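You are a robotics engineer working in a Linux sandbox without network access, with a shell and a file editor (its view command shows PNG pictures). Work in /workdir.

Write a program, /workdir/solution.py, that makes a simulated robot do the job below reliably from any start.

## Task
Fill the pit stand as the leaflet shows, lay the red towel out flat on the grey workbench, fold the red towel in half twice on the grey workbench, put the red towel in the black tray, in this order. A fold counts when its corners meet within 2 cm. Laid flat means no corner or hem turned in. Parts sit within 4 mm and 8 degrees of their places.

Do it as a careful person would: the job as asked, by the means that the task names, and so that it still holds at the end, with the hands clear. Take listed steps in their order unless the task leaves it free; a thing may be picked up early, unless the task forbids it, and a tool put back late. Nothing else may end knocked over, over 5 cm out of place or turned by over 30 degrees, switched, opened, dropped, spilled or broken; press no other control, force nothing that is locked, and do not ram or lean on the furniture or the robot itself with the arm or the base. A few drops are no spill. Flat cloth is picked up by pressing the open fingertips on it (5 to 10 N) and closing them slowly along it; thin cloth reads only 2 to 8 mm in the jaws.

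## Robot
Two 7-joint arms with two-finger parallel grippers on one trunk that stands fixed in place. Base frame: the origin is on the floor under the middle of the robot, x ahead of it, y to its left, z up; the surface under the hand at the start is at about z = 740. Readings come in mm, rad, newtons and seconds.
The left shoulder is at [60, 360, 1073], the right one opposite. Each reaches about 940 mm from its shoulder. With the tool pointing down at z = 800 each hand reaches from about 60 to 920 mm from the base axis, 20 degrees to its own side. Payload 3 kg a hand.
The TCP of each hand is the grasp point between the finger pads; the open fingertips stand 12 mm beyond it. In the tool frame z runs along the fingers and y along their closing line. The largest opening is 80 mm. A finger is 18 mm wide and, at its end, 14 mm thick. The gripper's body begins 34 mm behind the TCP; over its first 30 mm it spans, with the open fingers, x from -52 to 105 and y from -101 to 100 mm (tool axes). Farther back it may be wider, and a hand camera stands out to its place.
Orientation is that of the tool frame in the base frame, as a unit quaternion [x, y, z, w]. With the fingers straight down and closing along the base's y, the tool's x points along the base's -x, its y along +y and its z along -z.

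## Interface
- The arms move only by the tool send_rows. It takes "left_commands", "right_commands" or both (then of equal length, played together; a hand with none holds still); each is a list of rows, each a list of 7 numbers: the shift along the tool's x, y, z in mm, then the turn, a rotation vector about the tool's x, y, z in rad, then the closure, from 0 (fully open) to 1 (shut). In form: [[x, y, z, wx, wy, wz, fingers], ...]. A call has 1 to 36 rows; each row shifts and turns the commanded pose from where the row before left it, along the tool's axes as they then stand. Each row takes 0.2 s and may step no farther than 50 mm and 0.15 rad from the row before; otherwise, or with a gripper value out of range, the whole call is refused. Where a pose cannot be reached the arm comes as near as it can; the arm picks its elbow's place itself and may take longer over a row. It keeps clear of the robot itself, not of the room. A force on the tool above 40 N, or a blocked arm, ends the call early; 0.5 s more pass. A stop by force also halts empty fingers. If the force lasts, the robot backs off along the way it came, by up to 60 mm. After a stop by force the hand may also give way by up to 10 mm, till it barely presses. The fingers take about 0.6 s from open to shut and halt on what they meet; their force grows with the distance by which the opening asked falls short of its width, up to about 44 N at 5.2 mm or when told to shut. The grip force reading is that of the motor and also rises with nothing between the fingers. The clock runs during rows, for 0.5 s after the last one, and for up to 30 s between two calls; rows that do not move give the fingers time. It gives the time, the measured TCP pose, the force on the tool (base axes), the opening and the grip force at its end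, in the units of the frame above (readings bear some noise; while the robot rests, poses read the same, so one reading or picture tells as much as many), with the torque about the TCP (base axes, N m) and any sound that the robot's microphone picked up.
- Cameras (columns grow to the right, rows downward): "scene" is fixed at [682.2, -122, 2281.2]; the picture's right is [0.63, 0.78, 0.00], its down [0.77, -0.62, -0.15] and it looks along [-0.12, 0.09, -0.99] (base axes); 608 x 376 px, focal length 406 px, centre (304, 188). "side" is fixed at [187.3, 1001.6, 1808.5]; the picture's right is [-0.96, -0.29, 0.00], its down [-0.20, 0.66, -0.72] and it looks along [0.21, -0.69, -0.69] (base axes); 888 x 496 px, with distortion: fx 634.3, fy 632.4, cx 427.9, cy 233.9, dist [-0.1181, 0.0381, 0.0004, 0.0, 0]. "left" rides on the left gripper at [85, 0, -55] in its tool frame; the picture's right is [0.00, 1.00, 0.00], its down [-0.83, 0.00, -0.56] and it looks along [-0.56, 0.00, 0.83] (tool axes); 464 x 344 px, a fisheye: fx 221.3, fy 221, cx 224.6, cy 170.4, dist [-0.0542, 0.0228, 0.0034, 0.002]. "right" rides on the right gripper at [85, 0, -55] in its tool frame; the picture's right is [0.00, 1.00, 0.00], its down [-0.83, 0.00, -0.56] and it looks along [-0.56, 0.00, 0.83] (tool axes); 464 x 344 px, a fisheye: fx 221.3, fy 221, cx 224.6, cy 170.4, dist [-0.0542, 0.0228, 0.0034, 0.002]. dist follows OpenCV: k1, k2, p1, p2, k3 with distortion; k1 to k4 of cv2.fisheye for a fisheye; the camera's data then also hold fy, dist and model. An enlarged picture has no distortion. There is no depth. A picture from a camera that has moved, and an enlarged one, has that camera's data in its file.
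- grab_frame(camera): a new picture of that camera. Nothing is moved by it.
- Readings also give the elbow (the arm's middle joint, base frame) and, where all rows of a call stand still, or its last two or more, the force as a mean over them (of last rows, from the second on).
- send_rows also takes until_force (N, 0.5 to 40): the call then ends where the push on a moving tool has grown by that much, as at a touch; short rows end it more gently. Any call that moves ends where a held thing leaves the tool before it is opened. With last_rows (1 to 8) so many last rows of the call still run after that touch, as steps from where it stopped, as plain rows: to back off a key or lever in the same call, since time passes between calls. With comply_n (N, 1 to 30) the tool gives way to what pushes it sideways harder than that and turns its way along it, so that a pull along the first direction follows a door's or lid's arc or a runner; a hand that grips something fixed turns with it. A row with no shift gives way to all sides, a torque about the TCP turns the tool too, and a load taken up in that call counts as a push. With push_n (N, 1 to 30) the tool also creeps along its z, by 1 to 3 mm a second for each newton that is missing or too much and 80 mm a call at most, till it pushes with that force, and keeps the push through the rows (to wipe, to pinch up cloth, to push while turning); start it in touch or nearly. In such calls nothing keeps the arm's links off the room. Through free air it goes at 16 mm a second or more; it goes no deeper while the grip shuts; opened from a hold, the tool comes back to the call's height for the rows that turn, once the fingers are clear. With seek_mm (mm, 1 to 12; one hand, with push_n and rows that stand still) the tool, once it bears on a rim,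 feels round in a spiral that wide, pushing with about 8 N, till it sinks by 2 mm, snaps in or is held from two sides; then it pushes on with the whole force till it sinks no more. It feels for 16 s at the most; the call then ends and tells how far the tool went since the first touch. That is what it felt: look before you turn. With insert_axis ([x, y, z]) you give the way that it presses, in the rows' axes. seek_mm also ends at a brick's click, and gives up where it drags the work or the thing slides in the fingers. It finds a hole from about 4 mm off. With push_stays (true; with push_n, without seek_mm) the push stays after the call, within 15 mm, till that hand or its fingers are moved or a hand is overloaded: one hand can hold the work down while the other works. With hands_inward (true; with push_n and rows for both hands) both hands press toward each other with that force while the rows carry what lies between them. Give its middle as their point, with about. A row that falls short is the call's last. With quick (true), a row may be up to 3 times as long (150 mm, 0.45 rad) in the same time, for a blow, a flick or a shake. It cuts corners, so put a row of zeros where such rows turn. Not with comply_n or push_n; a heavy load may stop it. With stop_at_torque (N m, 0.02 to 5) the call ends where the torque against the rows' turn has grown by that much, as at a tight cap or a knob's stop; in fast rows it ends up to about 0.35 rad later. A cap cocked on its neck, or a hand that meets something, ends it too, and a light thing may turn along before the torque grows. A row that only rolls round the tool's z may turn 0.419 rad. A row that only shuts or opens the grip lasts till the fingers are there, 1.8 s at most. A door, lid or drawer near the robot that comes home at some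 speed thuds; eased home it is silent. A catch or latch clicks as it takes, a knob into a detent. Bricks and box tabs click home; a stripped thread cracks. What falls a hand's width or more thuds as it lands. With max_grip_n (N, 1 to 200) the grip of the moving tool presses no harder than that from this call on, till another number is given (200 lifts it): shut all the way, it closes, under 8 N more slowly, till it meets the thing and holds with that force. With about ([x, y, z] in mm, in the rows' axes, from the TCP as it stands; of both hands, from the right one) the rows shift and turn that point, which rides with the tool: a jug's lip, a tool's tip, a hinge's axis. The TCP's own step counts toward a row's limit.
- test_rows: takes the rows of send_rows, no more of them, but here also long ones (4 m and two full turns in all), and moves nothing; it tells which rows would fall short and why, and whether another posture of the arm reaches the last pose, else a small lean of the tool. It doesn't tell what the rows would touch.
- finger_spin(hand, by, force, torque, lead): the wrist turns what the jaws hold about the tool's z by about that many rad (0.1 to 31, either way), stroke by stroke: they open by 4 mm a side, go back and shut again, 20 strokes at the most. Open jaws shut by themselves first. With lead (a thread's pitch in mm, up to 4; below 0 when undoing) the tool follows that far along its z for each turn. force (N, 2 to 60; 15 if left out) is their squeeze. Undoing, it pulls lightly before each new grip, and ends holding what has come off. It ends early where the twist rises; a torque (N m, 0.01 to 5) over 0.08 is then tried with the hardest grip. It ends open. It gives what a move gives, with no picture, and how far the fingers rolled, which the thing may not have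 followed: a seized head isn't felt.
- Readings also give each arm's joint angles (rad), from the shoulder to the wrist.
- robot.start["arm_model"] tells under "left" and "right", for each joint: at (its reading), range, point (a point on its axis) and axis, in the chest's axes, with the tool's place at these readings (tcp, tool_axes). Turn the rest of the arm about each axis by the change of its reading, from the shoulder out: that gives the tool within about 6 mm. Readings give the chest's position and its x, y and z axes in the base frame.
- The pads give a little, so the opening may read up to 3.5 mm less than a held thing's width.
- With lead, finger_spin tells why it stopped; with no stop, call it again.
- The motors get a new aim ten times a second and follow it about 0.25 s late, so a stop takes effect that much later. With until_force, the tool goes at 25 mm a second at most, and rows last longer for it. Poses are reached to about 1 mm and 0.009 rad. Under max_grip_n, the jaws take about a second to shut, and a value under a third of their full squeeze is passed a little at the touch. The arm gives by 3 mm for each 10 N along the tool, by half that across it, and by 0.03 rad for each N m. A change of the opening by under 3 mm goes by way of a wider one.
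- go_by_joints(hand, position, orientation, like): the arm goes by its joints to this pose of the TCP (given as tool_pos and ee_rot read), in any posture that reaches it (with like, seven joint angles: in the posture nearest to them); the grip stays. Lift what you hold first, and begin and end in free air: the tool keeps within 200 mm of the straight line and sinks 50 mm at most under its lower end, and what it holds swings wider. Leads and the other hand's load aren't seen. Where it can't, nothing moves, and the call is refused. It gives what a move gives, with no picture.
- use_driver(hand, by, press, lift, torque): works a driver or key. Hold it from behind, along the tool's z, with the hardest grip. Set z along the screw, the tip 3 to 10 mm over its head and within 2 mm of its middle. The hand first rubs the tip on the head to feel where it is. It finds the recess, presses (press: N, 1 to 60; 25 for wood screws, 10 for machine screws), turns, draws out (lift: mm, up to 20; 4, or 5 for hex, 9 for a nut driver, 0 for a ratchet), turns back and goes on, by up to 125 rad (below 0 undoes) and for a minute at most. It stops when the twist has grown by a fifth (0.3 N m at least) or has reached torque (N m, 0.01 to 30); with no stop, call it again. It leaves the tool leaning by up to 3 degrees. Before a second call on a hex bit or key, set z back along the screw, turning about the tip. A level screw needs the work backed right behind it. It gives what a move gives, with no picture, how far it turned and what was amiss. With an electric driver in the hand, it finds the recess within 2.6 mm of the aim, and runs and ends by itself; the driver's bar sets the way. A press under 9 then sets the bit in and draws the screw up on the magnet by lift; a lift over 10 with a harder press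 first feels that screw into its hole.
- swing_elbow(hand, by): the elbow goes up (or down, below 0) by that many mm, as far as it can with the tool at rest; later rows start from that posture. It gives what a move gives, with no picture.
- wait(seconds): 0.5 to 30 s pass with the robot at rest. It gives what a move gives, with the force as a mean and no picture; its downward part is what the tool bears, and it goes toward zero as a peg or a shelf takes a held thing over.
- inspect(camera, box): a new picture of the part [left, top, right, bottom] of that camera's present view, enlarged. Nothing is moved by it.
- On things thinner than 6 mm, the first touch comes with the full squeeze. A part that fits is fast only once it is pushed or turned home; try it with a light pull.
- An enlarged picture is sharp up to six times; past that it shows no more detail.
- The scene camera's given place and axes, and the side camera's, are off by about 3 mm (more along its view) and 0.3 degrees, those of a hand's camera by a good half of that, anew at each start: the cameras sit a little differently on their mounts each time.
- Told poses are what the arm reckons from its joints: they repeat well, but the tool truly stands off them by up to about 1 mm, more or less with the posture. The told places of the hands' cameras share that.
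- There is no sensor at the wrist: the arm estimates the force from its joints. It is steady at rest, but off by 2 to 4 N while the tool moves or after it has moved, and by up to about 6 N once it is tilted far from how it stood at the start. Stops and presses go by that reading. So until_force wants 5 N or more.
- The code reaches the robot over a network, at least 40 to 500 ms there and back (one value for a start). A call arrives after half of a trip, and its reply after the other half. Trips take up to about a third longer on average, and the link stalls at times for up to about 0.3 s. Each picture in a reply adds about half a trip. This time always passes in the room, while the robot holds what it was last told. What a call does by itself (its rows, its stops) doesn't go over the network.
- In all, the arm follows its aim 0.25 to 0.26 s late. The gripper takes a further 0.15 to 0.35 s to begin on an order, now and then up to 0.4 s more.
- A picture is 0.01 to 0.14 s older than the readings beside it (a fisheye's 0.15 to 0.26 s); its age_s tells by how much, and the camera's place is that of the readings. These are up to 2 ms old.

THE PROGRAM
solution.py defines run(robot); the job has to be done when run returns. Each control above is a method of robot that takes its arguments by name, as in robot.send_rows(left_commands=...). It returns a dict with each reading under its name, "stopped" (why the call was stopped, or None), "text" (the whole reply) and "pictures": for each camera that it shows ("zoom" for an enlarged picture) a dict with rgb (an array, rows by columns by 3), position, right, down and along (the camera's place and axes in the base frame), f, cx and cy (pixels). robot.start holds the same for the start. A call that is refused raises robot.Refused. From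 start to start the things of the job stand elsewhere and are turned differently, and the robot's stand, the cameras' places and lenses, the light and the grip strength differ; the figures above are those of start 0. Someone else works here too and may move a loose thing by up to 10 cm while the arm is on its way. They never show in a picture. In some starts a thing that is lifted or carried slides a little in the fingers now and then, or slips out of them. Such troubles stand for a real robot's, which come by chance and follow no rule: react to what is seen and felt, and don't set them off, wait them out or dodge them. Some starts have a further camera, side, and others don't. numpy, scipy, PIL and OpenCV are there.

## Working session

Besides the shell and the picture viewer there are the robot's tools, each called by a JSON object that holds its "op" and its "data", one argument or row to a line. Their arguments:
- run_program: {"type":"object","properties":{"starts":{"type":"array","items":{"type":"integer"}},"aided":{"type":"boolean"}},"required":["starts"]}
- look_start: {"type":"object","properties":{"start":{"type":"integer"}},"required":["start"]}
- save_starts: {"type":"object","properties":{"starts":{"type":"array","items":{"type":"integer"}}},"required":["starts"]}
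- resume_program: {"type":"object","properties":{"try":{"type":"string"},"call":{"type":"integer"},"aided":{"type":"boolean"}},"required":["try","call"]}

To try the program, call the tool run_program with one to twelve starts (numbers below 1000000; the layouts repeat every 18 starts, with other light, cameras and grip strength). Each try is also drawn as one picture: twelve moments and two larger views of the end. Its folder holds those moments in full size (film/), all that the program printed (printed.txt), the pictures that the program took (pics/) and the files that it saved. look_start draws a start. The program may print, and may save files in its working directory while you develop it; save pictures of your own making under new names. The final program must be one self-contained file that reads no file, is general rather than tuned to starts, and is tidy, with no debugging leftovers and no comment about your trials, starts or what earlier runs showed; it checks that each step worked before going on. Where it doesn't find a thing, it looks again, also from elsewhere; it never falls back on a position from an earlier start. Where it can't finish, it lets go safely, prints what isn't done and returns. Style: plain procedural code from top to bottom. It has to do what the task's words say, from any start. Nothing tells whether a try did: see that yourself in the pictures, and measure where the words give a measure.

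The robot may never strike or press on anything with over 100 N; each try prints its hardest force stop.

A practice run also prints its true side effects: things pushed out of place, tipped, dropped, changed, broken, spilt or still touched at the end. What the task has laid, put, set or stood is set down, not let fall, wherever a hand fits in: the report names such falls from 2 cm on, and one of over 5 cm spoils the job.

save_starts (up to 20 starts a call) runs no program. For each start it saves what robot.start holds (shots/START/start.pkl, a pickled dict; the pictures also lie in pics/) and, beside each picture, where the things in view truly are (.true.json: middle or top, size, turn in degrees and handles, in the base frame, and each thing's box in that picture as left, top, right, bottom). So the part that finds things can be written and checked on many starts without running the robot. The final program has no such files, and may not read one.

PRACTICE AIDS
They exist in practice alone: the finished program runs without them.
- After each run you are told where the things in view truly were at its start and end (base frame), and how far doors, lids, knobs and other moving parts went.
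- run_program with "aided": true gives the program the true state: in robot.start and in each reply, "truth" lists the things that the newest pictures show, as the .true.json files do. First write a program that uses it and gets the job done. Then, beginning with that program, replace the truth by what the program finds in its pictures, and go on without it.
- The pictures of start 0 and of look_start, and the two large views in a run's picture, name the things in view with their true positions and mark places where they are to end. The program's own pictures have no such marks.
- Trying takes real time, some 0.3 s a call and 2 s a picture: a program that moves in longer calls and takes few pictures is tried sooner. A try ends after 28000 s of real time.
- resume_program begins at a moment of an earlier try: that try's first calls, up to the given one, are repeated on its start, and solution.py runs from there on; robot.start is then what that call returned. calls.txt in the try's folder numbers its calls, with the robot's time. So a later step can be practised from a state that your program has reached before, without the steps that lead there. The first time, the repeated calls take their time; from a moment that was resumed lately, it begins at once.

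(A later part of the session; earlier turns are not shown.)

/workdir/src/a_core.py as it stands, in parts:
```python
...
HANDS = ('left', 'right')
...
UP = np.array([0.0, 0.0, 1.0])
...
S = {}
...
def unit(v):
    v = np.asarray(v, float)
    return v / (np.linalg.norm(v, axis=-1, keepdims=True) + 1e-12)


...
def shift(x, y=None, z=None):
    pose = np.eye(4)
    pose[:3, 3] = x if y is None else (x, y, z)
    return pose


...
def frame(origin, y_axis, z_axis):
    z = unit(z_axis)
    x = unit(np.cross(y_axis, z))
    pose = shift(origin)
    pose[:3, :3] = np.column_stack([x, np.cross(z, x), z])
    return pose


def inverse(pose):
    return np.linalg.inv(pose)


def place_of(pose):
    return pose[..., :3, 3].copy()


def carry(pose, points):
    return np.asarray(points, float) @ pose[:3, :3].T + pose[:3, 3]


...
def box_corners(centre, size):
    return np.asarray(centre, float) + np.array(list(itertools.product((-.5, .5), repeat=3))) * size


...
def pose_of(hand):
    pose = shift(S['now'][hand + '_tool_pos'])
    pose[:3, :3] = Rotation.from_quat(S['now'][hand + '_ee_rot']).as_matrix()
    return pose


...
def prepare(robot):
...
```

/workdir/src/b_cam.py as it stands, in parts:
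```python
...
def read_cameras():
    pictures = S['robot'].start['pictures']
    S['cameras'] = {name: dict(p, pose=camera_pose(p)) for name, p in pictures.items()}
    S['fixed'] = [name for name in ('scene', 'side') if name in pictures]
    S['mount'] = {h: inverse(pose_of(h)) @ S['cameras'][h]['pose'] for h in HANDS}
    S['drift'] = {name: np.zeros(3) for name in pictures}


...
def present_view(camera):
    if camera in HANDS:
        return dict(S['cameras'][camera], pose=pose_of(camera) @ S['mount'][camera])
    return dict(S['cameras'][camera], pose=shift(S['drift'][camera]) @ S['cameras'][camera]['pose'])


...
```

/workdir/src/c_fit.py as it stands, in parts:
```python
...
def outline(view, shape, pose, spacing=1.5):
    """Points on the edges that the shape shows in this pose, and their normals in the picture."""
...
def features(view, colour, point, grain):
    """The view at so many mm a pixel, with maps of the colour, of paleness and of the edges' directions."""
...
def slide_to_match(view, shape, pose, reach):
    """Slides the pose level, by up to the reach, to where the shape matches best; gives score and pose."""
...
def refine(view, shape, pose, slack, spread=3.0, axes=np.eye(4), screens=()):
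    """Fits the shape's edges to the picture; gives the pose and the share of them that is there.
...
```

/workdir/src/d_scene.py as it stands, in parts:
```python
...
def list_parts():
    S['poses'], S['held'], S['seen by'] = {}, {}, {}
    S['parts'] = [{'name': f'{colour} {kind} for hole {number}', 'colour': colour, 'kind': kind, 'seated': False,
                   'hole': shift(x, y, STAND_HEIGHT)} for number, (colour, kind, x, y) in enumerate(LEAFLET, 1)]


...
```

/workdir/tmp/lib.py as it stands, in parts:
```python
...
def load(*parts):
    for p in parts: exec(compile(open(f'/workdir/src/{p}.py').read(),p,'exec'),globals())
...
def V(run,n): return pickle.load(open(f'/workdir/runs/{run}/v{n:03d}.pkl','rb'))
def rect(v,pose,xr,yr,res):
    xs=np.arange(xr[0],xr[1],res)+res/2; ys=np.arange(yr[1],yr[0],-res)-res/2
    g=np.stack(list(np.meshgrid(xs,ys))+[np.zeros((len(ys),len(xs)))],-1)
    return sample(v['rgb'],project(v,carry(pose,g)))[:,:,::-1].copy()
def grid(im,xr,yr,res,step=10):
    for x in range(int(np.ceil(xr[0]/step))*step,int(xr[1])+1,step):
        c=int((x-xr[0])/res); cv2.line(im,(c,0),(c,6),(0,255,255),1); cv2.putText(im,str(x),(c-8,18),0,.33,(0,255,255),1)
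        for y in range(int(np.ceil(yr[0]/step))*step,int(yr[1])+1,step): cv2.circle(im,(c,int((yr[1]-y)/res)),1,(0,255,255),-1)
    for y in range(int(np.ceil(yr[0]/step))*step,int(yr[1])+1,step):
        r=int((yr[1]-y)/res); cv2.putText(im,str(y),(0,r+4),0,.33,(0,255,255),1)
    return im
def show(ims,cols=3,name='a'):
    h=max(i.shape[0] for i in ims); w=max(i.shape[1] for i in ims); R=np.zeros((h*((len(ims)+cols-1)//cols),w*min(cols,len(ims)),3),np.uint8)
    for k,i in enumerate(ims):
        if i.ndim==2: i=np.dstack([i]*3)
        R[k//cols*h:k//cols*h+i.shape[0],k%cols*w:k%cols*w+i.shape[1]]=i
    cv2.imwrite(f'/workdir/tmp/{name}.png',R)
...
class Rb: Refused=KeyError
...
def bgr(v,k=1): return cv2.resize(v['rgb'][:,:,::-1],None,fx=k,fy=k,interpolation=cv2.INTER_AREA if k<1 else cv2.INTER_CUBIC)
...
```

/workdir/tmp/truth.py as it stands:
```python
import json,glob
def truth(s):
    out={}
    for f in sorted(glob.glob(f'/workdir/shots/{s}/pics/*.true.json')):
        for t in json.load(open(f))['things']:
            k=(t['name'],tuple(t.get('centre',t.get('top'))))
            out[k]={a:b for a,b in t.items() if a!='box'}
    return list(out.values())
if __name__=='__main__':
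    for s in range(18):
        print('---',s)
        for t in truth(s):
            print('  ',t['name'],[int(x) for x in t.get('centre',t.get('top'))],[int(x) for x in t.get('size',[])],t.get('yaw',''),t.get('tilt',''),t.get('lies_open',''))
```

```bash
cd /workdir; for r in 36 48 51; do echo == $r; grep -E 'PART|TROUBLE|inserted|sits|NOT|plan' runs/017_start$r/log.txt | sed 's/np.float64//g; s/ for hole//' | cut -c1-130 | awk '!/PART/ || $4!=last {print} /PART/{last=$4}' | sed -n '13,75p'; done
```

```text
== 36
 127.9 #69 PART black battery 4
 127.9 #69 plan [((5.0), 'left', 'left', 0, -12, None), ((7.9), 'right', 'right', 180, 12, None)]
 149.5 #85 inserted 12.682035374046905 [-0.7  1.4 -0.5] 32.7
 152.8 #88 inserted 12.873678304492614 [-2.   0.3  2.7] 32.7
 161.4 #92 sits [4.9 1.6] 0.90 spin 0.1
 161.4 #92 plan [((5.4), 'left', 'left', 180, 0, None), ((8.2), 'right', 'right', 180, 12, None)]
 185.5 #110 inserted 14.616569631784273 [-1.2 -1.3  1.3] 32.7
 188.6 #113 inserted 13.689517182395434 [ 0.1  0.6 -0.4] 32.7
 195.1 #117 sits [1.1 6.5] 0.92 spin -0.2
 195.1 #117 PART purple driver 6
 195.1 #117 plan [((9.7), 'right', 'left', None, None, None), ((9.1), 'left', 'right', None, None, None)]
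 208.8 #123 TROUBLE the purple driver 6 is not in the left hand
 216.4 #135 plan [((8.4), 'right', 'left', None, None, None), ((7.2), 'left', 'right', None, None, None)]
 230.9 #141 TROUBLE the hand met something on its way down to the purple driver 6
 232.5 #142 plan [((8.3), 'right', 'left', None, None, None), ((6.9), 'left', 'right', None, None, None)]
 282.4 #178 TROUBLE the purple driver 6 does not stay over its hole
 294.7 #185 plan [((7.0), 'right', 'left', None, None, None), ((7.3), 'left', 'right', None, None, None)]
 300.3 #189 plan [((6.8), 'right', 'left', None, None, None), ((7.3), 'left', 'right', None, None, None)]
 348.6 #223 TROUBLE the purple driver 6 does not stay over its hole
 361.1 #229 plan [((6.9), 'right', 'left', None, None, None), ((6.9), 'left', 'right', None, None, None)]
 374.7 #236 plan [((6.5), 'right', 'left', None, None, None), ((7.0), 'left', 'right', None, None, None)]
 419.4 #262 inserted 1.7906540472475854 [-2.2 -0.2  1. ] 15.8
 422.5 #265 sits [0.7 1.5] 0.94 spin 0.7
 422.5 #265 PART orange driver 7
 422.5 #265 plan [((9.1), 'left', 'right', None, None, None)]
 485.4 #313 TROUBLE the orange driver 7 does not stay over its hole
 497.1 #319 plan [((7.4), 'right', 'left', None, None, None), ((8.6), 'left', 'right', None, None, None)]
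 502.1 #323 plan [((7.3), 'right', 'left', None, None, None), ((8.5), 'left', 'right', None, None, None)]
 547.2 #357 TROUBLE the orange driver 7 does not stay over its hole
 558.6 #363 plan [((7.5), 'right', 'left', None, None, None), ((8.8), 'left', 'right', None, None, None)]
 570.4 #370 plan [((7.4), 'right', 'left', None, None, None), ((8.6), 'left', 'right', None, None, None)]
 629.4 #412 inserted 18.170965198499744 [-0.3  0.9 -0.4] 16.2
 635.8 #421 inserted 17.124859408378143 [-1.2 -0.3 -0.5] 16.2
 643.5 #425 sits [2.6 1.1] 0.96 spin -1.1
 643.5 #425 PART teal driver 8
 643.5 #425 plan [((6.2), 'right', 'left', None, None, None), ((7.1), 'left', 'right', None, None, None)]
 702.9 #462 inserted 17.4369046130779 [1.2 0.3 0.5] 15.8
 711.1 #473 inserted 16.75912196927186 [-0.9 -1.2  0.7] 15.8
 738.3 #487 TROUBLE the teal driver 8 does not stay over its hole
 752.5 #495 plan [((6.8), 'right', 'left', None, None, None), ((7.2), 'left', 'right', None, None, None)]
 767.0 #502 plan [((6.4), 'right', 'left', None, None, None), ((7.6), 'left', 'right', None, None, None)]
 817.0 #538 TROUBLE the teal driver 8 does not stay over its hole
 830.3 #546 plan [((6.5), 'right', 'left', None, None, None), ((8.8), 'left', 'right', None, None, None)]
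 842.4 #553 plan [((6.2), 'right', 'left', None, None, None), ((8.6), 'left', 'right', None, None, None)]
 890.6 #589 TROUBLE the teal driver 8 does not stay over its hole
 904.2 #597 plan [((6.5), 'right', 'left', None, None, None), ((8.8), 'left', 'right', None, None, None)]
 915.3 #604 plan [((6.2), 'right', 'left', None, None, None), ((8.9), 'left', 'right', None, None, None)]
 965.3 #638 TROUBLE the stand does not keep still
 978.2 #643 plan [((6.8), 'right', 'left', None, None, None), ((7.3), 'left', 'right', None, None, None)]
 991.9 #650 plan [((6.2), 'right', 'left', None, None, None), ((7.6), 'left', 'right', None, None, None)]
1040.4 #686 TROUBLE the teal driver 8 does not stay over its hole
1053.7 #694 plan [((6.5), 'right', 'left', None, None, None), ((8.8), 'left', 'right', None, None, None)]
1064.7 #701 plan [((6.3), 'right', 'left', None, None, None), ((8.1), 'left', 'right', None, None, None)]
1114.4 #737 TROUBLE the teal driver 8 does not stay over its hole
== 48
 200.9 #101 inserted 14.577957879357768 [ 1.9  1.  -0.9] 23.8
 209.6 #112 inserted 15.300827854708018 [0.9 0.8 1.3] 23.8
 221.5 #116 sits [0.4 0.7] 0.94 spin -0.1
 221.5 #116 PART green tube 3
 221.5 #116 plan [((4.3), 'left', 'left', 240, 0, None), ((7.0), 'right', 'right', 240, 0, None)]
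 246.0 #132 inserted 16.501446199306997 [ 1.9  0.6 -0.1] 23.8
 248.8 #135 inserted 16.82510667274346 [ 1.  -1.5  1.6] 23.8
 255.9 #139 sits [0.4 0.8] 0.91 spin 0.2
 255.9 #139 PART black battery 4
 255.9 #139 plan [((2.8), 'left', None, 'black battery 4', None, None), ((2.9), 'right', None, 'black battery for hole 4', None, N
 267.9 #146 TROUBLE the black battery 4 is not in the left hand
 275.2 #163 plan [((8.6), 'right', 'left', None, None, None)]
 303.8 #175 TROUBLE the black battery 4 has slid too far in the fingers
 322.4 #185 plan [((6.3), 'right', 'left', None, None, None)]
 326.2 #189 plan [((6.7), 'right', 'left', None, None, None)]
 346.9 #199 TROUBLE the black battery 4 has slid too far in the fingers
 365.8 #209 plan [((6.3), 'right', 'left', None, None, None)]
 390.4 #224 TROUBLE the hands met
 410.5 #236 plan [((5.3), 'left', 'left', 0, -12, None)]
 422.1 #243 plan [((11.5), 'right', 'left', None, None, None)]
 432.4 #249 plan [((7.6), 'right', 'left', None, None, None)]
 438.1 #252 plan [((12.7), 'right', 'left', None, None, None)]
 443.8 #255 plan [((7.6), 'right', 'left', None, None, None)]
 492.1 #281 inserted -3.331771077349913 [1.1 0.9 0.5] 33.6
 495.3 #284 sits [2.6 0.8] 0.94 spin 0.7
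 495.3 #284 plan [((4.3), 'left', 'left', 180, 0, None)]
 517.8 #300 inserted 14.46448623878598 [ 0.7  0.4 -1.2] 32.8
 520.8 #303 inserted 14.616990049315973 [1.1 0.3 0.3] 32.8
 527.7 #307 sits [9.3 2.1] 0.82 spin 0.8
 527.7 #307 NOT SEATED
 527.7 #307 PART purple driver 6
 527.7 #307 plan [((12.5), 'right', 'left', None, None, None), ((8.5), 'left', 'right', None, None, None)]
 573.9 #334 inserted 15.454669042514524 [ 0.  -0.8 -0.7] 16.2
 583.3 #347 TROUBLE the purple driver 6 does not stay over its hole
 594.8 #353 plan [((4.0), 'right', 'left', None, None, None), ((7.7), 'left', 'right', None, None, None)]
 600.0 #357 plan [((4.1), 'right', 'left', None, None, None), ((7.8), 'left', 'right', None, None, None)]
 640.6 #381 inserted -0.1723432813250838 [ 2.2  0.5 -0.1] 16.2
 643.8 #384 sits [4.2 1.2] 0.87 spin -0.1
 643.8 #384 PART orange driver 7
 643.8 #384 plan [((9.2), 'left', 'right', None, None, None)]
 694.6 #416 inserted -0.8038585678059462 [ 0.6 -0.2  0.4] 16.2
 697.7 #419 sits [1.5 1.8] 0.92 spin 0.5
 697.7 #419 PART teal driver 8
 697.7 #419 plan [((4.8), 'right', 'left', None, None, None), ((7.4), 'left', 'right', None, None, None)]
 742.6 #445 inserted -0.7345234033036832 [ 2.2 -0.9 -0.1] 16.2
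 745.9 #448 sits [2.4 0.7] 0.83 spin -0.1
 745.9 #448 PART pink driver 9
 745.9 #448 plan [((9.9), 'left', 'right', None, None, None)]
 797.1 #477 inserted 0.23145155311704002 [ 0.5 -1.6  0.4] 16.2
 800.2 #480 sits [2.1 1.2] 0.95 spin 1.0
 800.2 #480 PART silver driver 10
 800.2 #480 TROUBLE no hand can get at the silver driver 10
 800.2 #480 TROUBLE no hand can get at the silver driver 10
 800.2 #480 TROUBLE no hand can get at the silver driver 10
 800.2 #480 TROUBLE no hand can get at the silver driver 10
 800.2 #480 TROUBLE no hand can get at the silver driver 10
 800.2 #480 TROUBLE no hand can get at the silver driver 10
== 51
 154.6 #87 TROUBLE the hand met something on its way down to the green tube 3
 156.4 #88 plan [((16.1), 'left', 'right', None, None, True)]
 165.1 #92 TROUBLE the hand met something on its way down to the green tube 3
 166.8 #93 plan [((16.2), 'left', 'right', None, None, True)]
 175.3 #97 TROUBLE the hand met something on its way down to the green tube 3
 177.0 #98 plan [((16.2), 'left', 'right', None, None, True)]
 226.2 #122 inserted 0.6859252804434846 [ 0.1 -0.1  2.9] 23.6
 229.7 #125 sits [2.7 1.1] 0.92 spin 2.6
 229.7 #125 PART black battery 4
 229.7 #125 plan [((5.1), 'left', 'left', 180, -12, None), ((7.6), 'right', 'right', 180, 12, None)]
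 261.5 #144 inserted 12.144713449507321 [-0.2  0.4  0.1] 32.7
 265.0 #147 inserted 12.171190902593935 [-0.9  0.1  0.1] 32.7
 271.7 #151 sits [6.3 0.9] 0.92 spin 0.6
 271.7 #151 plan [((4.9), 'left', 'left', 0, -12, None)]
 298.2 #171 inserted 13.000449828574801 [-0.9 -1.5 -1. ] 32.7
 301.6 #174 inserted 11.62712324080394 [-0.9 -1.3  0. ] 32.7
 309.0 #178 sits [5.9 1. ] 0.91 spin -0.1
 309.0 #178 PART purple driver 6
 309.0 #178 plan [((7.6), 'right', 'left', None, None, None), ((8.7), 'left', 'right', None, None, None)]
 364.1 #211 inserted 17.67054999722893 [-1.9  0.  -0.1] 16.1
 374.4 #224 TROUBLE the purple driver 6 does not stay over its hole
 386.4 #230 plan [((5.7), 'right', 'left', None, None, None), ((7.0), 'left', 'right', None, None, None)]
 398.5 #237 plan [((6.7), 'right', 'left', None, None, None), ((8.1), 'left', 'right', None, None, None)]
 446.0 #269 inserted 19.346357193292533 [-0.8 -0.5 -0.5] 16.1
 454.8 #280 inserted 16.9838888254651 [-2.9  1.4 -0.3] 16.1
 477.3 #284 sits [1.4 4.7] 0.90 spin -0.4
 477.3 #284 PART orange driver 7
 477.3 #284 plan [((8.3), 'right', 'left', None, None, None), ((9.0), 'left', 'right', None, None, None)]
 535.9 #321 inserted 17.68269866314222 [-0.9 -0.3 -0.9] 16.1
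 546.2 #334 TROUBLE the orange driver 7 does not stay over its hole
 557.8 #340 plan [((6.3), 'right', 'left', None, None, None), ((7.6), 'left', 'right', None, None, None)]
 572.4 #347 plan [((5.6), 'right', 'left', None, None, None), ((7.6), 'left', 'right', None, None, None)]
 626.6 #382 TROUBLE the orange driver 7 does not stay over its hole
 637.9 #388 plan [((6.3), 'right', 'left', None, None, None), ((7.6), 'left', 'right', None, None, None)]
 652.4 #395 plan [((6.3), 'right', 'left', None, None, None), ((8.3), 'left', 'right', None, None, None)]
 703.0 #430 TROUBLE the orange driver 7 does not stay over its hole
 715.4 #436 plan [((6.3), 'right', 'left', None, None, None), ((7.6), 'left', 'right', None, None, None)]
 730.6 #443 plan [((5.7), 'right', 'left', None, None, None), ((7.6), 'left', 'right', None, None, None)]
 739.6 #449 TROUBLE the orange driver 7 is not in the right hand
 746.9 #480 plan [((6.0), 'right', 'left', None, None, None), ((7.3), 'left', 'right', None, None, None)]
 813.8 #512 inserted 19.133659444410796 [-1.2  1.4  0.4] 16.1
 822.6 #523 inserted 18.62950435614914 [-1.2  1.2 -1.7] 16.1
 830.8 #527 sits [1.8 2.6] 0.95 spin 0.1
 830.8 #527 PART teal driver 8
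 830.8 #527 plan [((6.8), 'right', 'left', None, None, None), ((9.0), 'left', 'right', None, None, None)]
 894.9 #565 TROUBLE the teal driver 8 does not stay over its hole
 905.8 #571 plan [((5.6), 'right', 'left', None, None, None), ((7.5), 'left', 'right', None, None, None)]
 920.4 #578 plan [((5.0), 'right', 'left', None, None, None), ((7.6), 'left', 'right', None, None, None)]
 936.1 #587 TROUBLE stopped (right hand): the held thing left the tool; the commanded pose is now the measured one
 962.7 #630 plan [((6.2), 'right', 'left', None, None, None), ((8.0), 'left', 'right', None, None, None)]
 987.7 #639 TROUBLE stopped (right hand): the held thing left the tool; the commanded pose is now the measured one
1015.1 #682 plan [((2.4), 'left', None, 'silver driver 10', None, None), ((2.6), 'right', None, 'silver driver for hole 10', None,
1045.0 #696 plan [((2.6), 'left', None, 'pink driver 9', None, None), ((2.6), 'right', None, 'pink driver for hole 9', None, None)
1077.2 #713 plan [((3.1), 'left', None, 'pink driver 9', None, None), ((12.2), 'right', None, 'pink driver for hole 9', None, None
1089.6 #719 plan [((2.6), 'left', None, 'pink driver 9', None, None)]
1115.3 #733 plan [((3.1), 'left', None, 'pink driver 9', None, None)]
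1137.6 #747 plan [((3.0), 'left', None, 'pink driver 9', None, None)]
1160.7 #761 plan [((3.0), 'left', None, 'pink driver 9', None, None)]
1183.5 #775 plan [((3.0), 'left', None, 'pink driver 9', None, None)]
1195.1 #781 TROUBLE stopped in row 6 (left hand): the held thing left the tool; the commanded pose is now the measured one
1197.6 #783 plan [((2.9), 'left', None, 'silver driver 10', None, None)]
1204.5 #786 plan [((2.6), 'left', None, 'silver driver 10', None, None)]
```

```bash
cd /workdir && awk '$1>135 && $1<283' runs/017_start36/log.txt | sed 's/np.float64//g; s/ for hole//; s/; the commanded.*//' | grep -v -E 'PART|plan' | cut -c1-200 | awk '/ view /{v=$4; next} {print v, $0}' | sed -E 's/ +/ /g' | head -60
```

```text
24 140.3 #77 held left [0.96, 0.96, 0.96, 0.96] w 32.7 [-7.3 2.6 41.6] [ 10.5 -0.9 -56.3]
25 143.2 #79 held left [0.96, 0.96, 0.96, 0.96] w 32.7 [-7.7 2.5 41.7] [ 10.4 -1.1 -56.3]
27 146.1 #82 line_up [0.53, 2.06, 1.11] ang 0.3 share 0.98 [0.94, 0.94, 0.75, 0.76] stand [381.6 261.6 745.4] held [-7.4 3.2 41.5] [ 10.5 -1.3 -56.3]
28 147.5 #84 line_up [-0.24, -0.14, -0.58] ang 0.2 share 0.98 [0.94, 0.94, 0.94, 0.73] stand [381.3 261.4 744.4] held [-7.3 2.4 42.1] [ 10.5 -1.1 -56.3]
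28 149.5 #85 >> send_rows stopped in row 5 (left hand): the force on the tool changed by as much as was asked
28 149.5 #85 inserted 12.682035374046905 [-0.7 1.4 -0.5] 32.7
29 150.6 #87 line_up [0.49, 0.28, -2.17] ang 0.3 share 0.98 [0.96, 0.96, 0.99, 0.96] stand [381.6 261.6 745. ] held [-7.4 2.9 41.5] [ 10.9 -1.2 -56.2]
29 152.8 #88 >> send_rows stopped in row 6 (left hand): the force on the tool changed by as much as was asked
29 152.8 #88 inserted 12.873678304492614 [-2. 0.3 2.7] 32.7
29 158.3 #89 >> send_rows the left tool went since the first touch: [-1.4, -1.1, -15.6]
29 158.3 #89 >> send_rows stopped in row 4 (left hand): it sank and bears again, or is held from two sides
30 161.4 #92 sits [4.9 1.6] 0.90 spin 0.1
31 166.1 #95 find black battery 5 left 0.95 (array([708.2, 112.8, 769. ]), array([0., 0., 1.]))
32 174.4 #100 held left [0.98, 0.98, 0.98, 0.98] w 32.7 [ 0.3 1.5 42.2] [ -2.8 -0.3 -57.2]
33 179.3 #104 held left [0.98, 0.98, 0.98, 0.98] w 32.7 [ 1. 1.4 42.5] [ -2.9 -0.5 -57.2]
35 182.2 #107 line_up [0.08, -7.77, 0.37] ang 1.0 share 0.95 [0.96, 0.96, 0.97, 0.97] stand [377.6 259. 744.2] held [ 0.5 1.7 42.6] [ -2.8 -0.5 -57.2]
36 183.7 #109 line_up [0.03, -0.57, -0.42] ang 0.2 share 0.94 [0.96, 0.96, 0.96, 0.96] stand [377.3 258. 744. ] held [ 1.1 1.6 42.5] [ -2.7 -0.6 -57.2]
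36 185.5 #110 >> send_rows stopped in row 4 (left hand): the force on the tool changed by as much as was asked
36 185.5 #110 inserted 14.616569631784273 [-1.2 -1.3 1.3] 32.7
37 186.5 #112 line_up [0.54, -0.08, -2.19] ang 0.2 share 0.94 [0.97, 0.97, 0.97, 0.97] stand [377.4 258.1 744. ] held [ 1.3 1.7 42.5] [ -2.8 -0.6 -57.2]
37 188.6 #113 >> send_rows stopped in row 6 (left hand): the force on the tool changed by as much as was asked
37 188.6 #113 inserted 13.689517182395434 [ 0.1 0.6 -0.4] 32.7
37 191.9 #114 >> send_rows the left tool went since the first touch: [0.3, 0.7, -14.4]
37 191.9 #114 >> send_rows stopped in row 4 (left hand): it sank and bears again, or is held from two sides
38 195.1 #117 sits [1.1 6.5] 0.92 spin -0.2
39 203.5 #120 find purple driver 6 left 0.83 (array([545.7, 237.5, 754.3]), array([-1., 0., 0.]))
39 208.8 #123 TROUBLE the purple driver 6 is not in the left hand
40 216.4 #135 find purple driver 6 scene 0.83 (array([603.2, 217.8, 754.3]), array([-1. , -0.1, 0. ]))
41 226.5 #139 find purple driver 6 left 0.77 (array([598.6, 219.2, 754.3]), array([-1., 0., 0.]))
41 230.9 #141 >> send_rows stopped in row 7 (left hand): the force on the tool changed by as much as was asked
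41 230.9 #141 TROUBLE the hand met something on its way down to the purple driver 6
42 234.1 #144 find purple driver 6 left 0.79 (array([599.8, 219.3, 754.3]), array([-1., 0., 0.]))
42 238.4 #146 >> send_rows stopped in row 7 (left hand): the force on the tool changed by as much as was asked
43 241.3 #149 held left [0.8, 0.74, 0.81, 0.81] w 17.8 [37.6 2.2 9.3] [-56.5 -0.8 9.7]
44 250.2 #152 held left [0.78, 0.65, 0.66, 0.78] w 17.8 [44.9 2.9 -2.9] [-55.6 -1.3 13.8]
45 269.0 #163 held right [0.94, 0.94, 0.94, 0.94] w 16.2 [-1.5 0.3 84.1] [ -1. -0. -57.3]
48 272.8 #167 line_up [1.32, 5.55, -3.96] ang 11.0 share 0.97 [0.96, 0.96, 0.95, 0.95] stand [376.8 260.7 737.3] held [ 4.1 0.2 86.3] [-11.7 0.3 -56.1]
49 274.3 #169 line_up [-1.24, -3.96, -4.65] ang 10.8 share 0.98 [0.95, 0.95, 0.95, 0.95] stand [376.6 262.1 736.8] held [-1.7 0.8 84. ] [ -1.2 0.1 -57.3]
50 276.1 #171 line_up [1.38, 2.04, 2.29] ang 5.7 share 0.97 [0.95, 0.95, 0.95, 0.95] stand [377. 261.2 737.2] held [ 1.1 -0.2 86. ] [ -6.5 0.6 -56.9]
51 277.6 #173 line_up [0.63, 3.23, 0.9] ang 6.7 share 0.97 [0.96, 0.96, 0.96, 0.96] stand [377.3 261.1 737. ] held [ 4.4 0.6 86.5] [-13.1 -0.4 -55.8]
52 279.4 #175 line_up [0.42, 4.19, 0.4] ang 4.6 share 0.97 [0.95, 0.95, 0.95, 0.95] stand [377.9 261.8 737.4] held [ 7.8 0.5 85.9] [-17.6 -0.2 -54.5]
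53 280.7 #177 line_up [-1.92, -7.99, -5.83] ang 17.0 share 0.98 [0.87, 0.95, 0.95, 0.87] stand [377.3 262.7 736.3] held [-2.1 0.4 83.7] [ -0.8 -0.1 -57.3]
53 282.4 #178 TROUBLE the purple driver 6 does not stay over its hole
```

```bash
cd /workdir && cat > tmp/q1.py <<'E'
exec(open('/workdir/tmp/lib.py').read())
show([bgr(V(sys.argv[1],int(n)),float(sys.argv[2])) for n in sys.argv[4:]],int(sys.argv[3]))
E
python3 tmp/q1.py 017_start36 0.85 4 28 36 39 41 43 44 45 48 49 52 30 38
```

```text
(no output)
```

View /workdir/tmp/a.png

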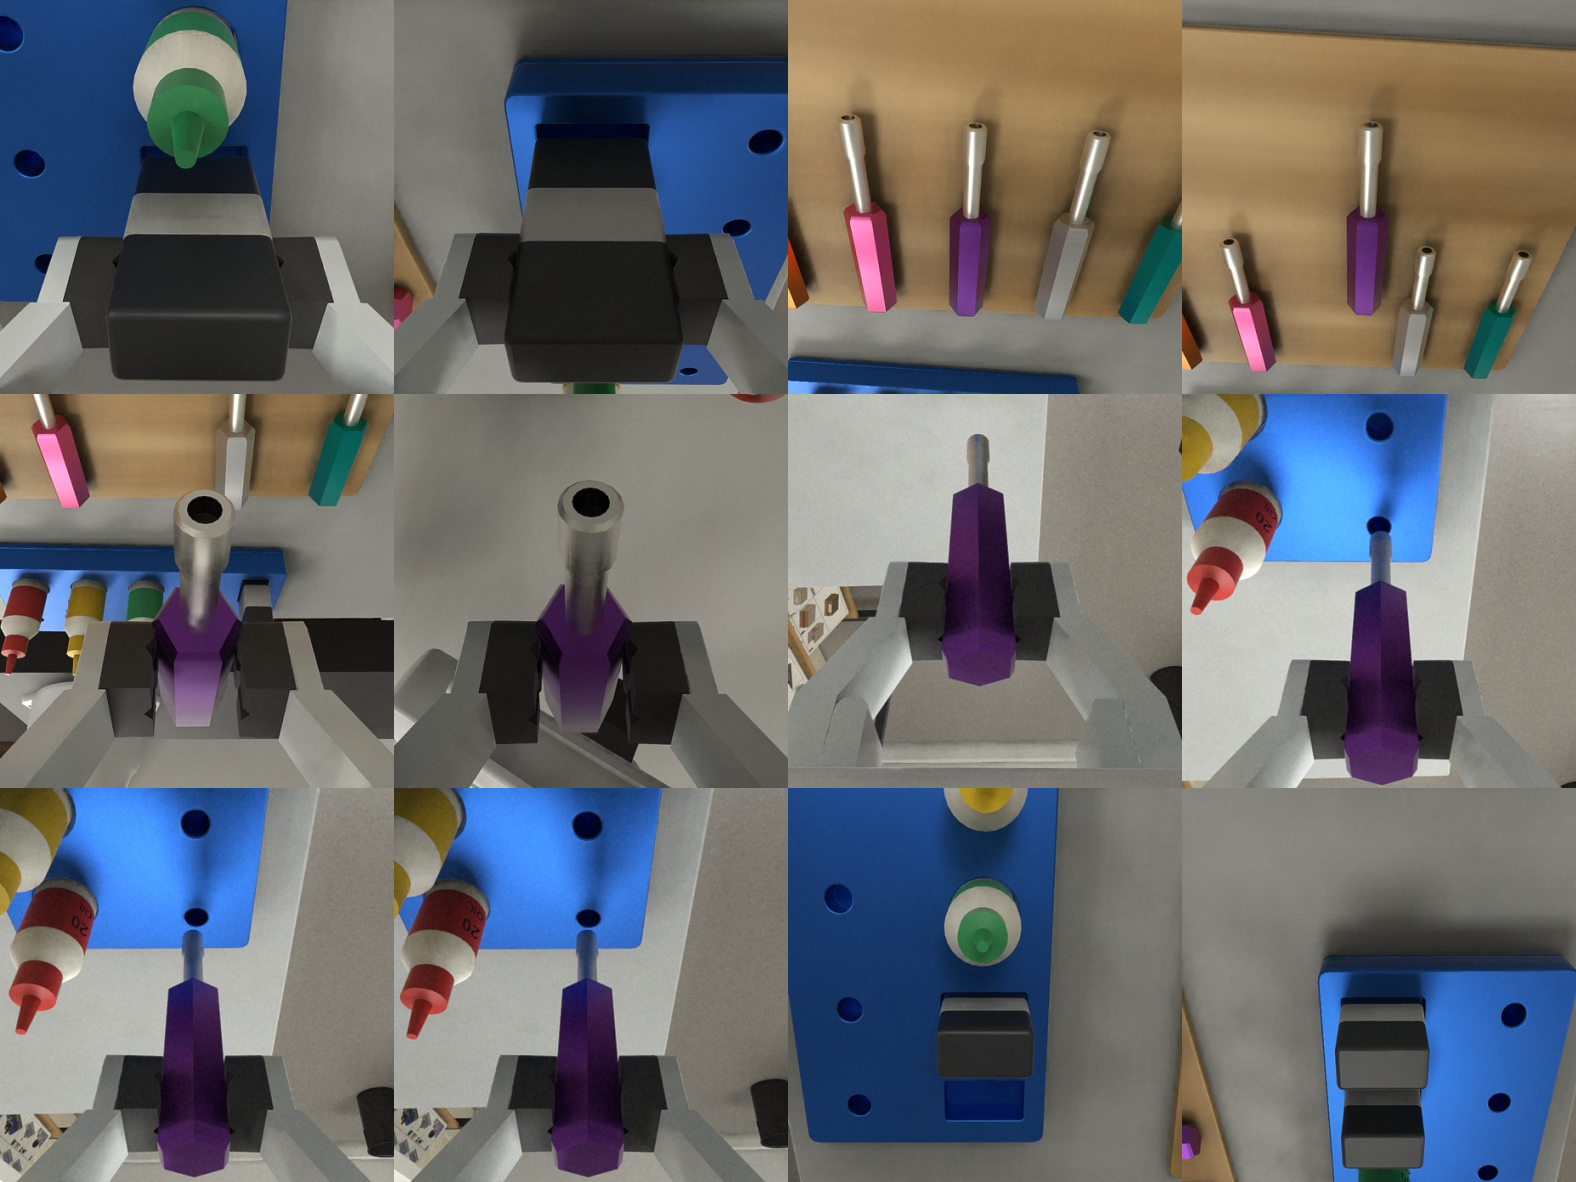

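```bash
cd /workdir && cat > tmp/q2.py <<'E'
exec(open('/workdir/tmp/lib.py').read())
ims=[]
for s,h in ((0,'left'),(5,'right'),(12,'left')):
    r=Rb(); r.start=pickle.load(open(f'/workdir/shots/{s}/start.pkl','rb')); prepare(r); read_cameras()
    v=present_view(h); P=pose_of(h)@frame([9,0,0],[0,0,1],[1,0,0])
    ims.append(grid(rect(v,P,(-85,85),(-30,22),0.15),(-85,85),(-30,22),.15))
v=V('017_start36',45); S['now'].update(v['now']); P=pose_of('right')@frame([9,0,0],[0,0,1],[1,0,0])
ims.append(grid(rect(v,P,(-85,85),(-30,22),0.15),(-85,85),(-30,22),.15))
show(ims,1)
for run in ('017_start36','017_start48','017_start51'):
    n=len(glob.glob(f'/workdir/runs/{run}/v*.pkl')); T={}
    for k in range(1,n+1):
        for t in V(run,k)['truth']: 
            if 'driver' in t['name'] and abs(t['centre'][2]-791)<2: T[t['name']]=t.get('tilt')
    print(T)
E
python3 tmp/q2.py
```

```text
{'purple nut driver': 0, 'orange nut driver': 0}
{'purple nut driver': 0, 'orange nut driver': 0, 'teal nut driver': 0, 'pink nut driver': 0}
{'purple nut driver': 0, 'orange nut driver': 0}
```

View /workdir/tmp/a.png

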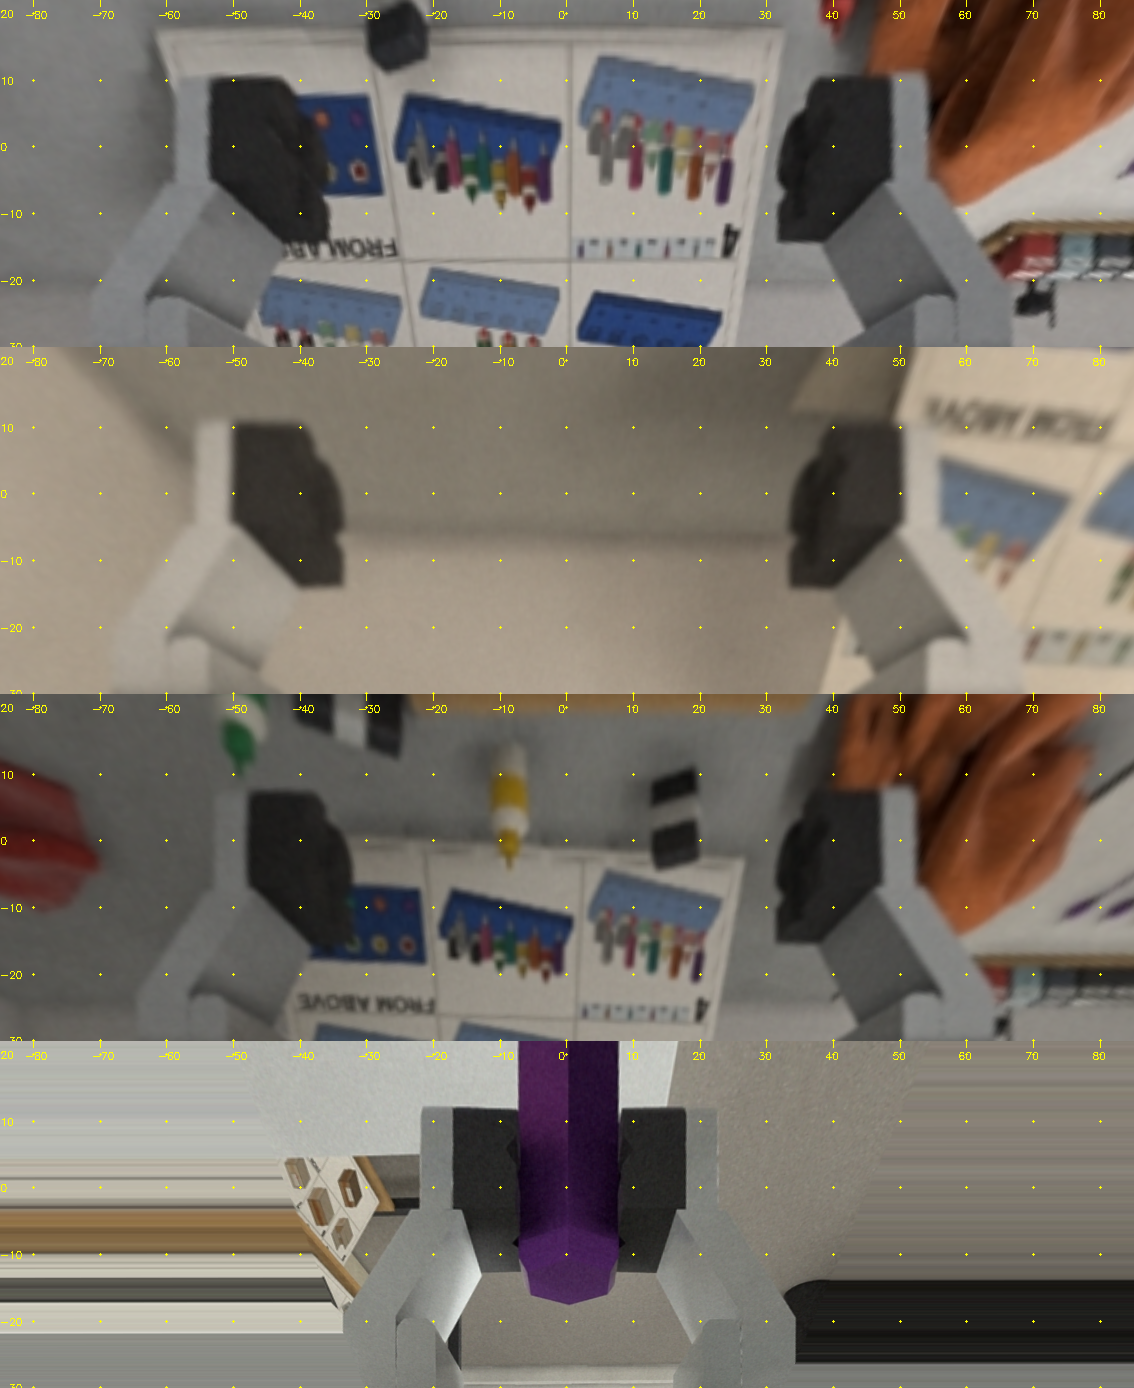

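```bash
cd /workdir && cat > tmp/q3.py <<'E'
exec(open('/workdir/tmp/lib.py').read())
def pads(w,back=9.7,tip=10.5,base=-4.5,hx=9):
    pad=np.vstack([box_corners((0,w/2+back/2,(tip+base)/2),(2*hx,back,tip-base))])
    return [('own',pad*(1,s,1)) for s in (-1,1)]
def calib(h,v,shape):
    tool=pose_of(h)
    overhead = frame([0, 0, 0], [-1, 0, 0], -UP); to=overhead@inverse(v['pose'])
    maps=dict(features(v,'black',place_of(tool),0.6),pose=overhead)
    tries=[slide_to_match(maps,shape,to@shift(d*unit(place_of(tool-v['pose'])))@tool,8) for d in range(-12,13,3)]
    sc,p=max(tries,key=lambda t:t[0])
    p,share=refine(v,shape,inverse(to)@p,np.array([8,8,8,0,0,0]),1.5)
    return sc,share,inverse(tool)@p
if __name__=='__main__':
    files=[f'/workdir/shots/{s}/start.pkl' for s in range(18)]+sorted(glob.glob('/workdir/runs/01[457]*/start.pkl'))
    out=[];ims=[]
    for f in files:
        r=Rb(); r.start=pickle.load(open(f,'rb')); prepare(r); read_cameras()
        for h in HANDS:
            v=dict(present_view(h),camera=h); sc,sh,p=calib(h,v,pads(80))
            out.append([sc,sh,*p[:3,3],*(p[:3,3]@S['mount'][h][:3,:3])])
            P=pose_of(h)@p@frame([9,0,0],[0,0,1],[1,0,0]); im=rect(v,P,(-75,75),(-30,22),0.1).astype(float); ims.append(im)
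            if '017' in f: print(f,h,np.array(out[-1]))
    out=np.array(out); print(out.mean(0),np.median(out,0),out.std(0),out.min(0),out.max(0),sep='\n')
    m=np.clip(np.median(ims,0)*1.5,0,255).astype(np.uint8)
    v0=dict(v); pts=outline(v,pads(80),pose_of(h),0.7)[0]; eye=place_of(S['mount'][h]); q=carry(inverse(pose_of(h)),pts); q=eye+(q-eye)*(9-eye[0])/(q-eye)[:,:1]
    for a in q: cv2.circle(m,(int((a[1]+75)*10),int((22-a[2])*10)),1,(0,0,255),-1)
    show([grid(m,(-75,75),(-30,22),.1)],1)
E
python3 tmp/q3.py
```

```text
/workdir/runs/017_start36/start.pkl left [ 0.45  0.97  0.14  1.38 -3.33  1.38  1.76 -2.83]
/workdir/runs/017_start36/start.pkl right [ 0.29  0.98 -1.53 -0.53  2.28 -0.53 -0.02  2.74]
/workdir/runs/017_start48/start.pkl left [ 0.42  0.98  0.43 -0.73 -0.84 -0.73  0.11 -0.94]
/workdir/runs/017_start48/start.pkl right [ 0.42  0.98 -0.19  2.18 -1.98  2.18  1.27 -1.54]
/workdir/runs/017_start51/start.pkl left [ 0.29  0.98 -1.35 -2.16  2.06 -2.16 -0.05  2.46]
/workdir/runs/017_start51/start.pkl right [ 0.45  0.98 -0.86 -1.01 -2.45 -1.01  2.09 -1.54]
[ 0.37  0.98 -0.82 -0.13  0.09 -0.13  0.63  0.53]
[ 0.36  0.98 -0.92 -0.01  0.34 -0.01  0.82  0.61]
[0.06 0.04 1.64 1.4  1.79 1.4  1.31 2.04]
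[ 0.23  0.68 -5.03 -5.59 -3.33 -5.58 -3.98 -6.19]
[0.48 0.99 6.77 2.3  4.27 2.3  3.6  6.24]
```

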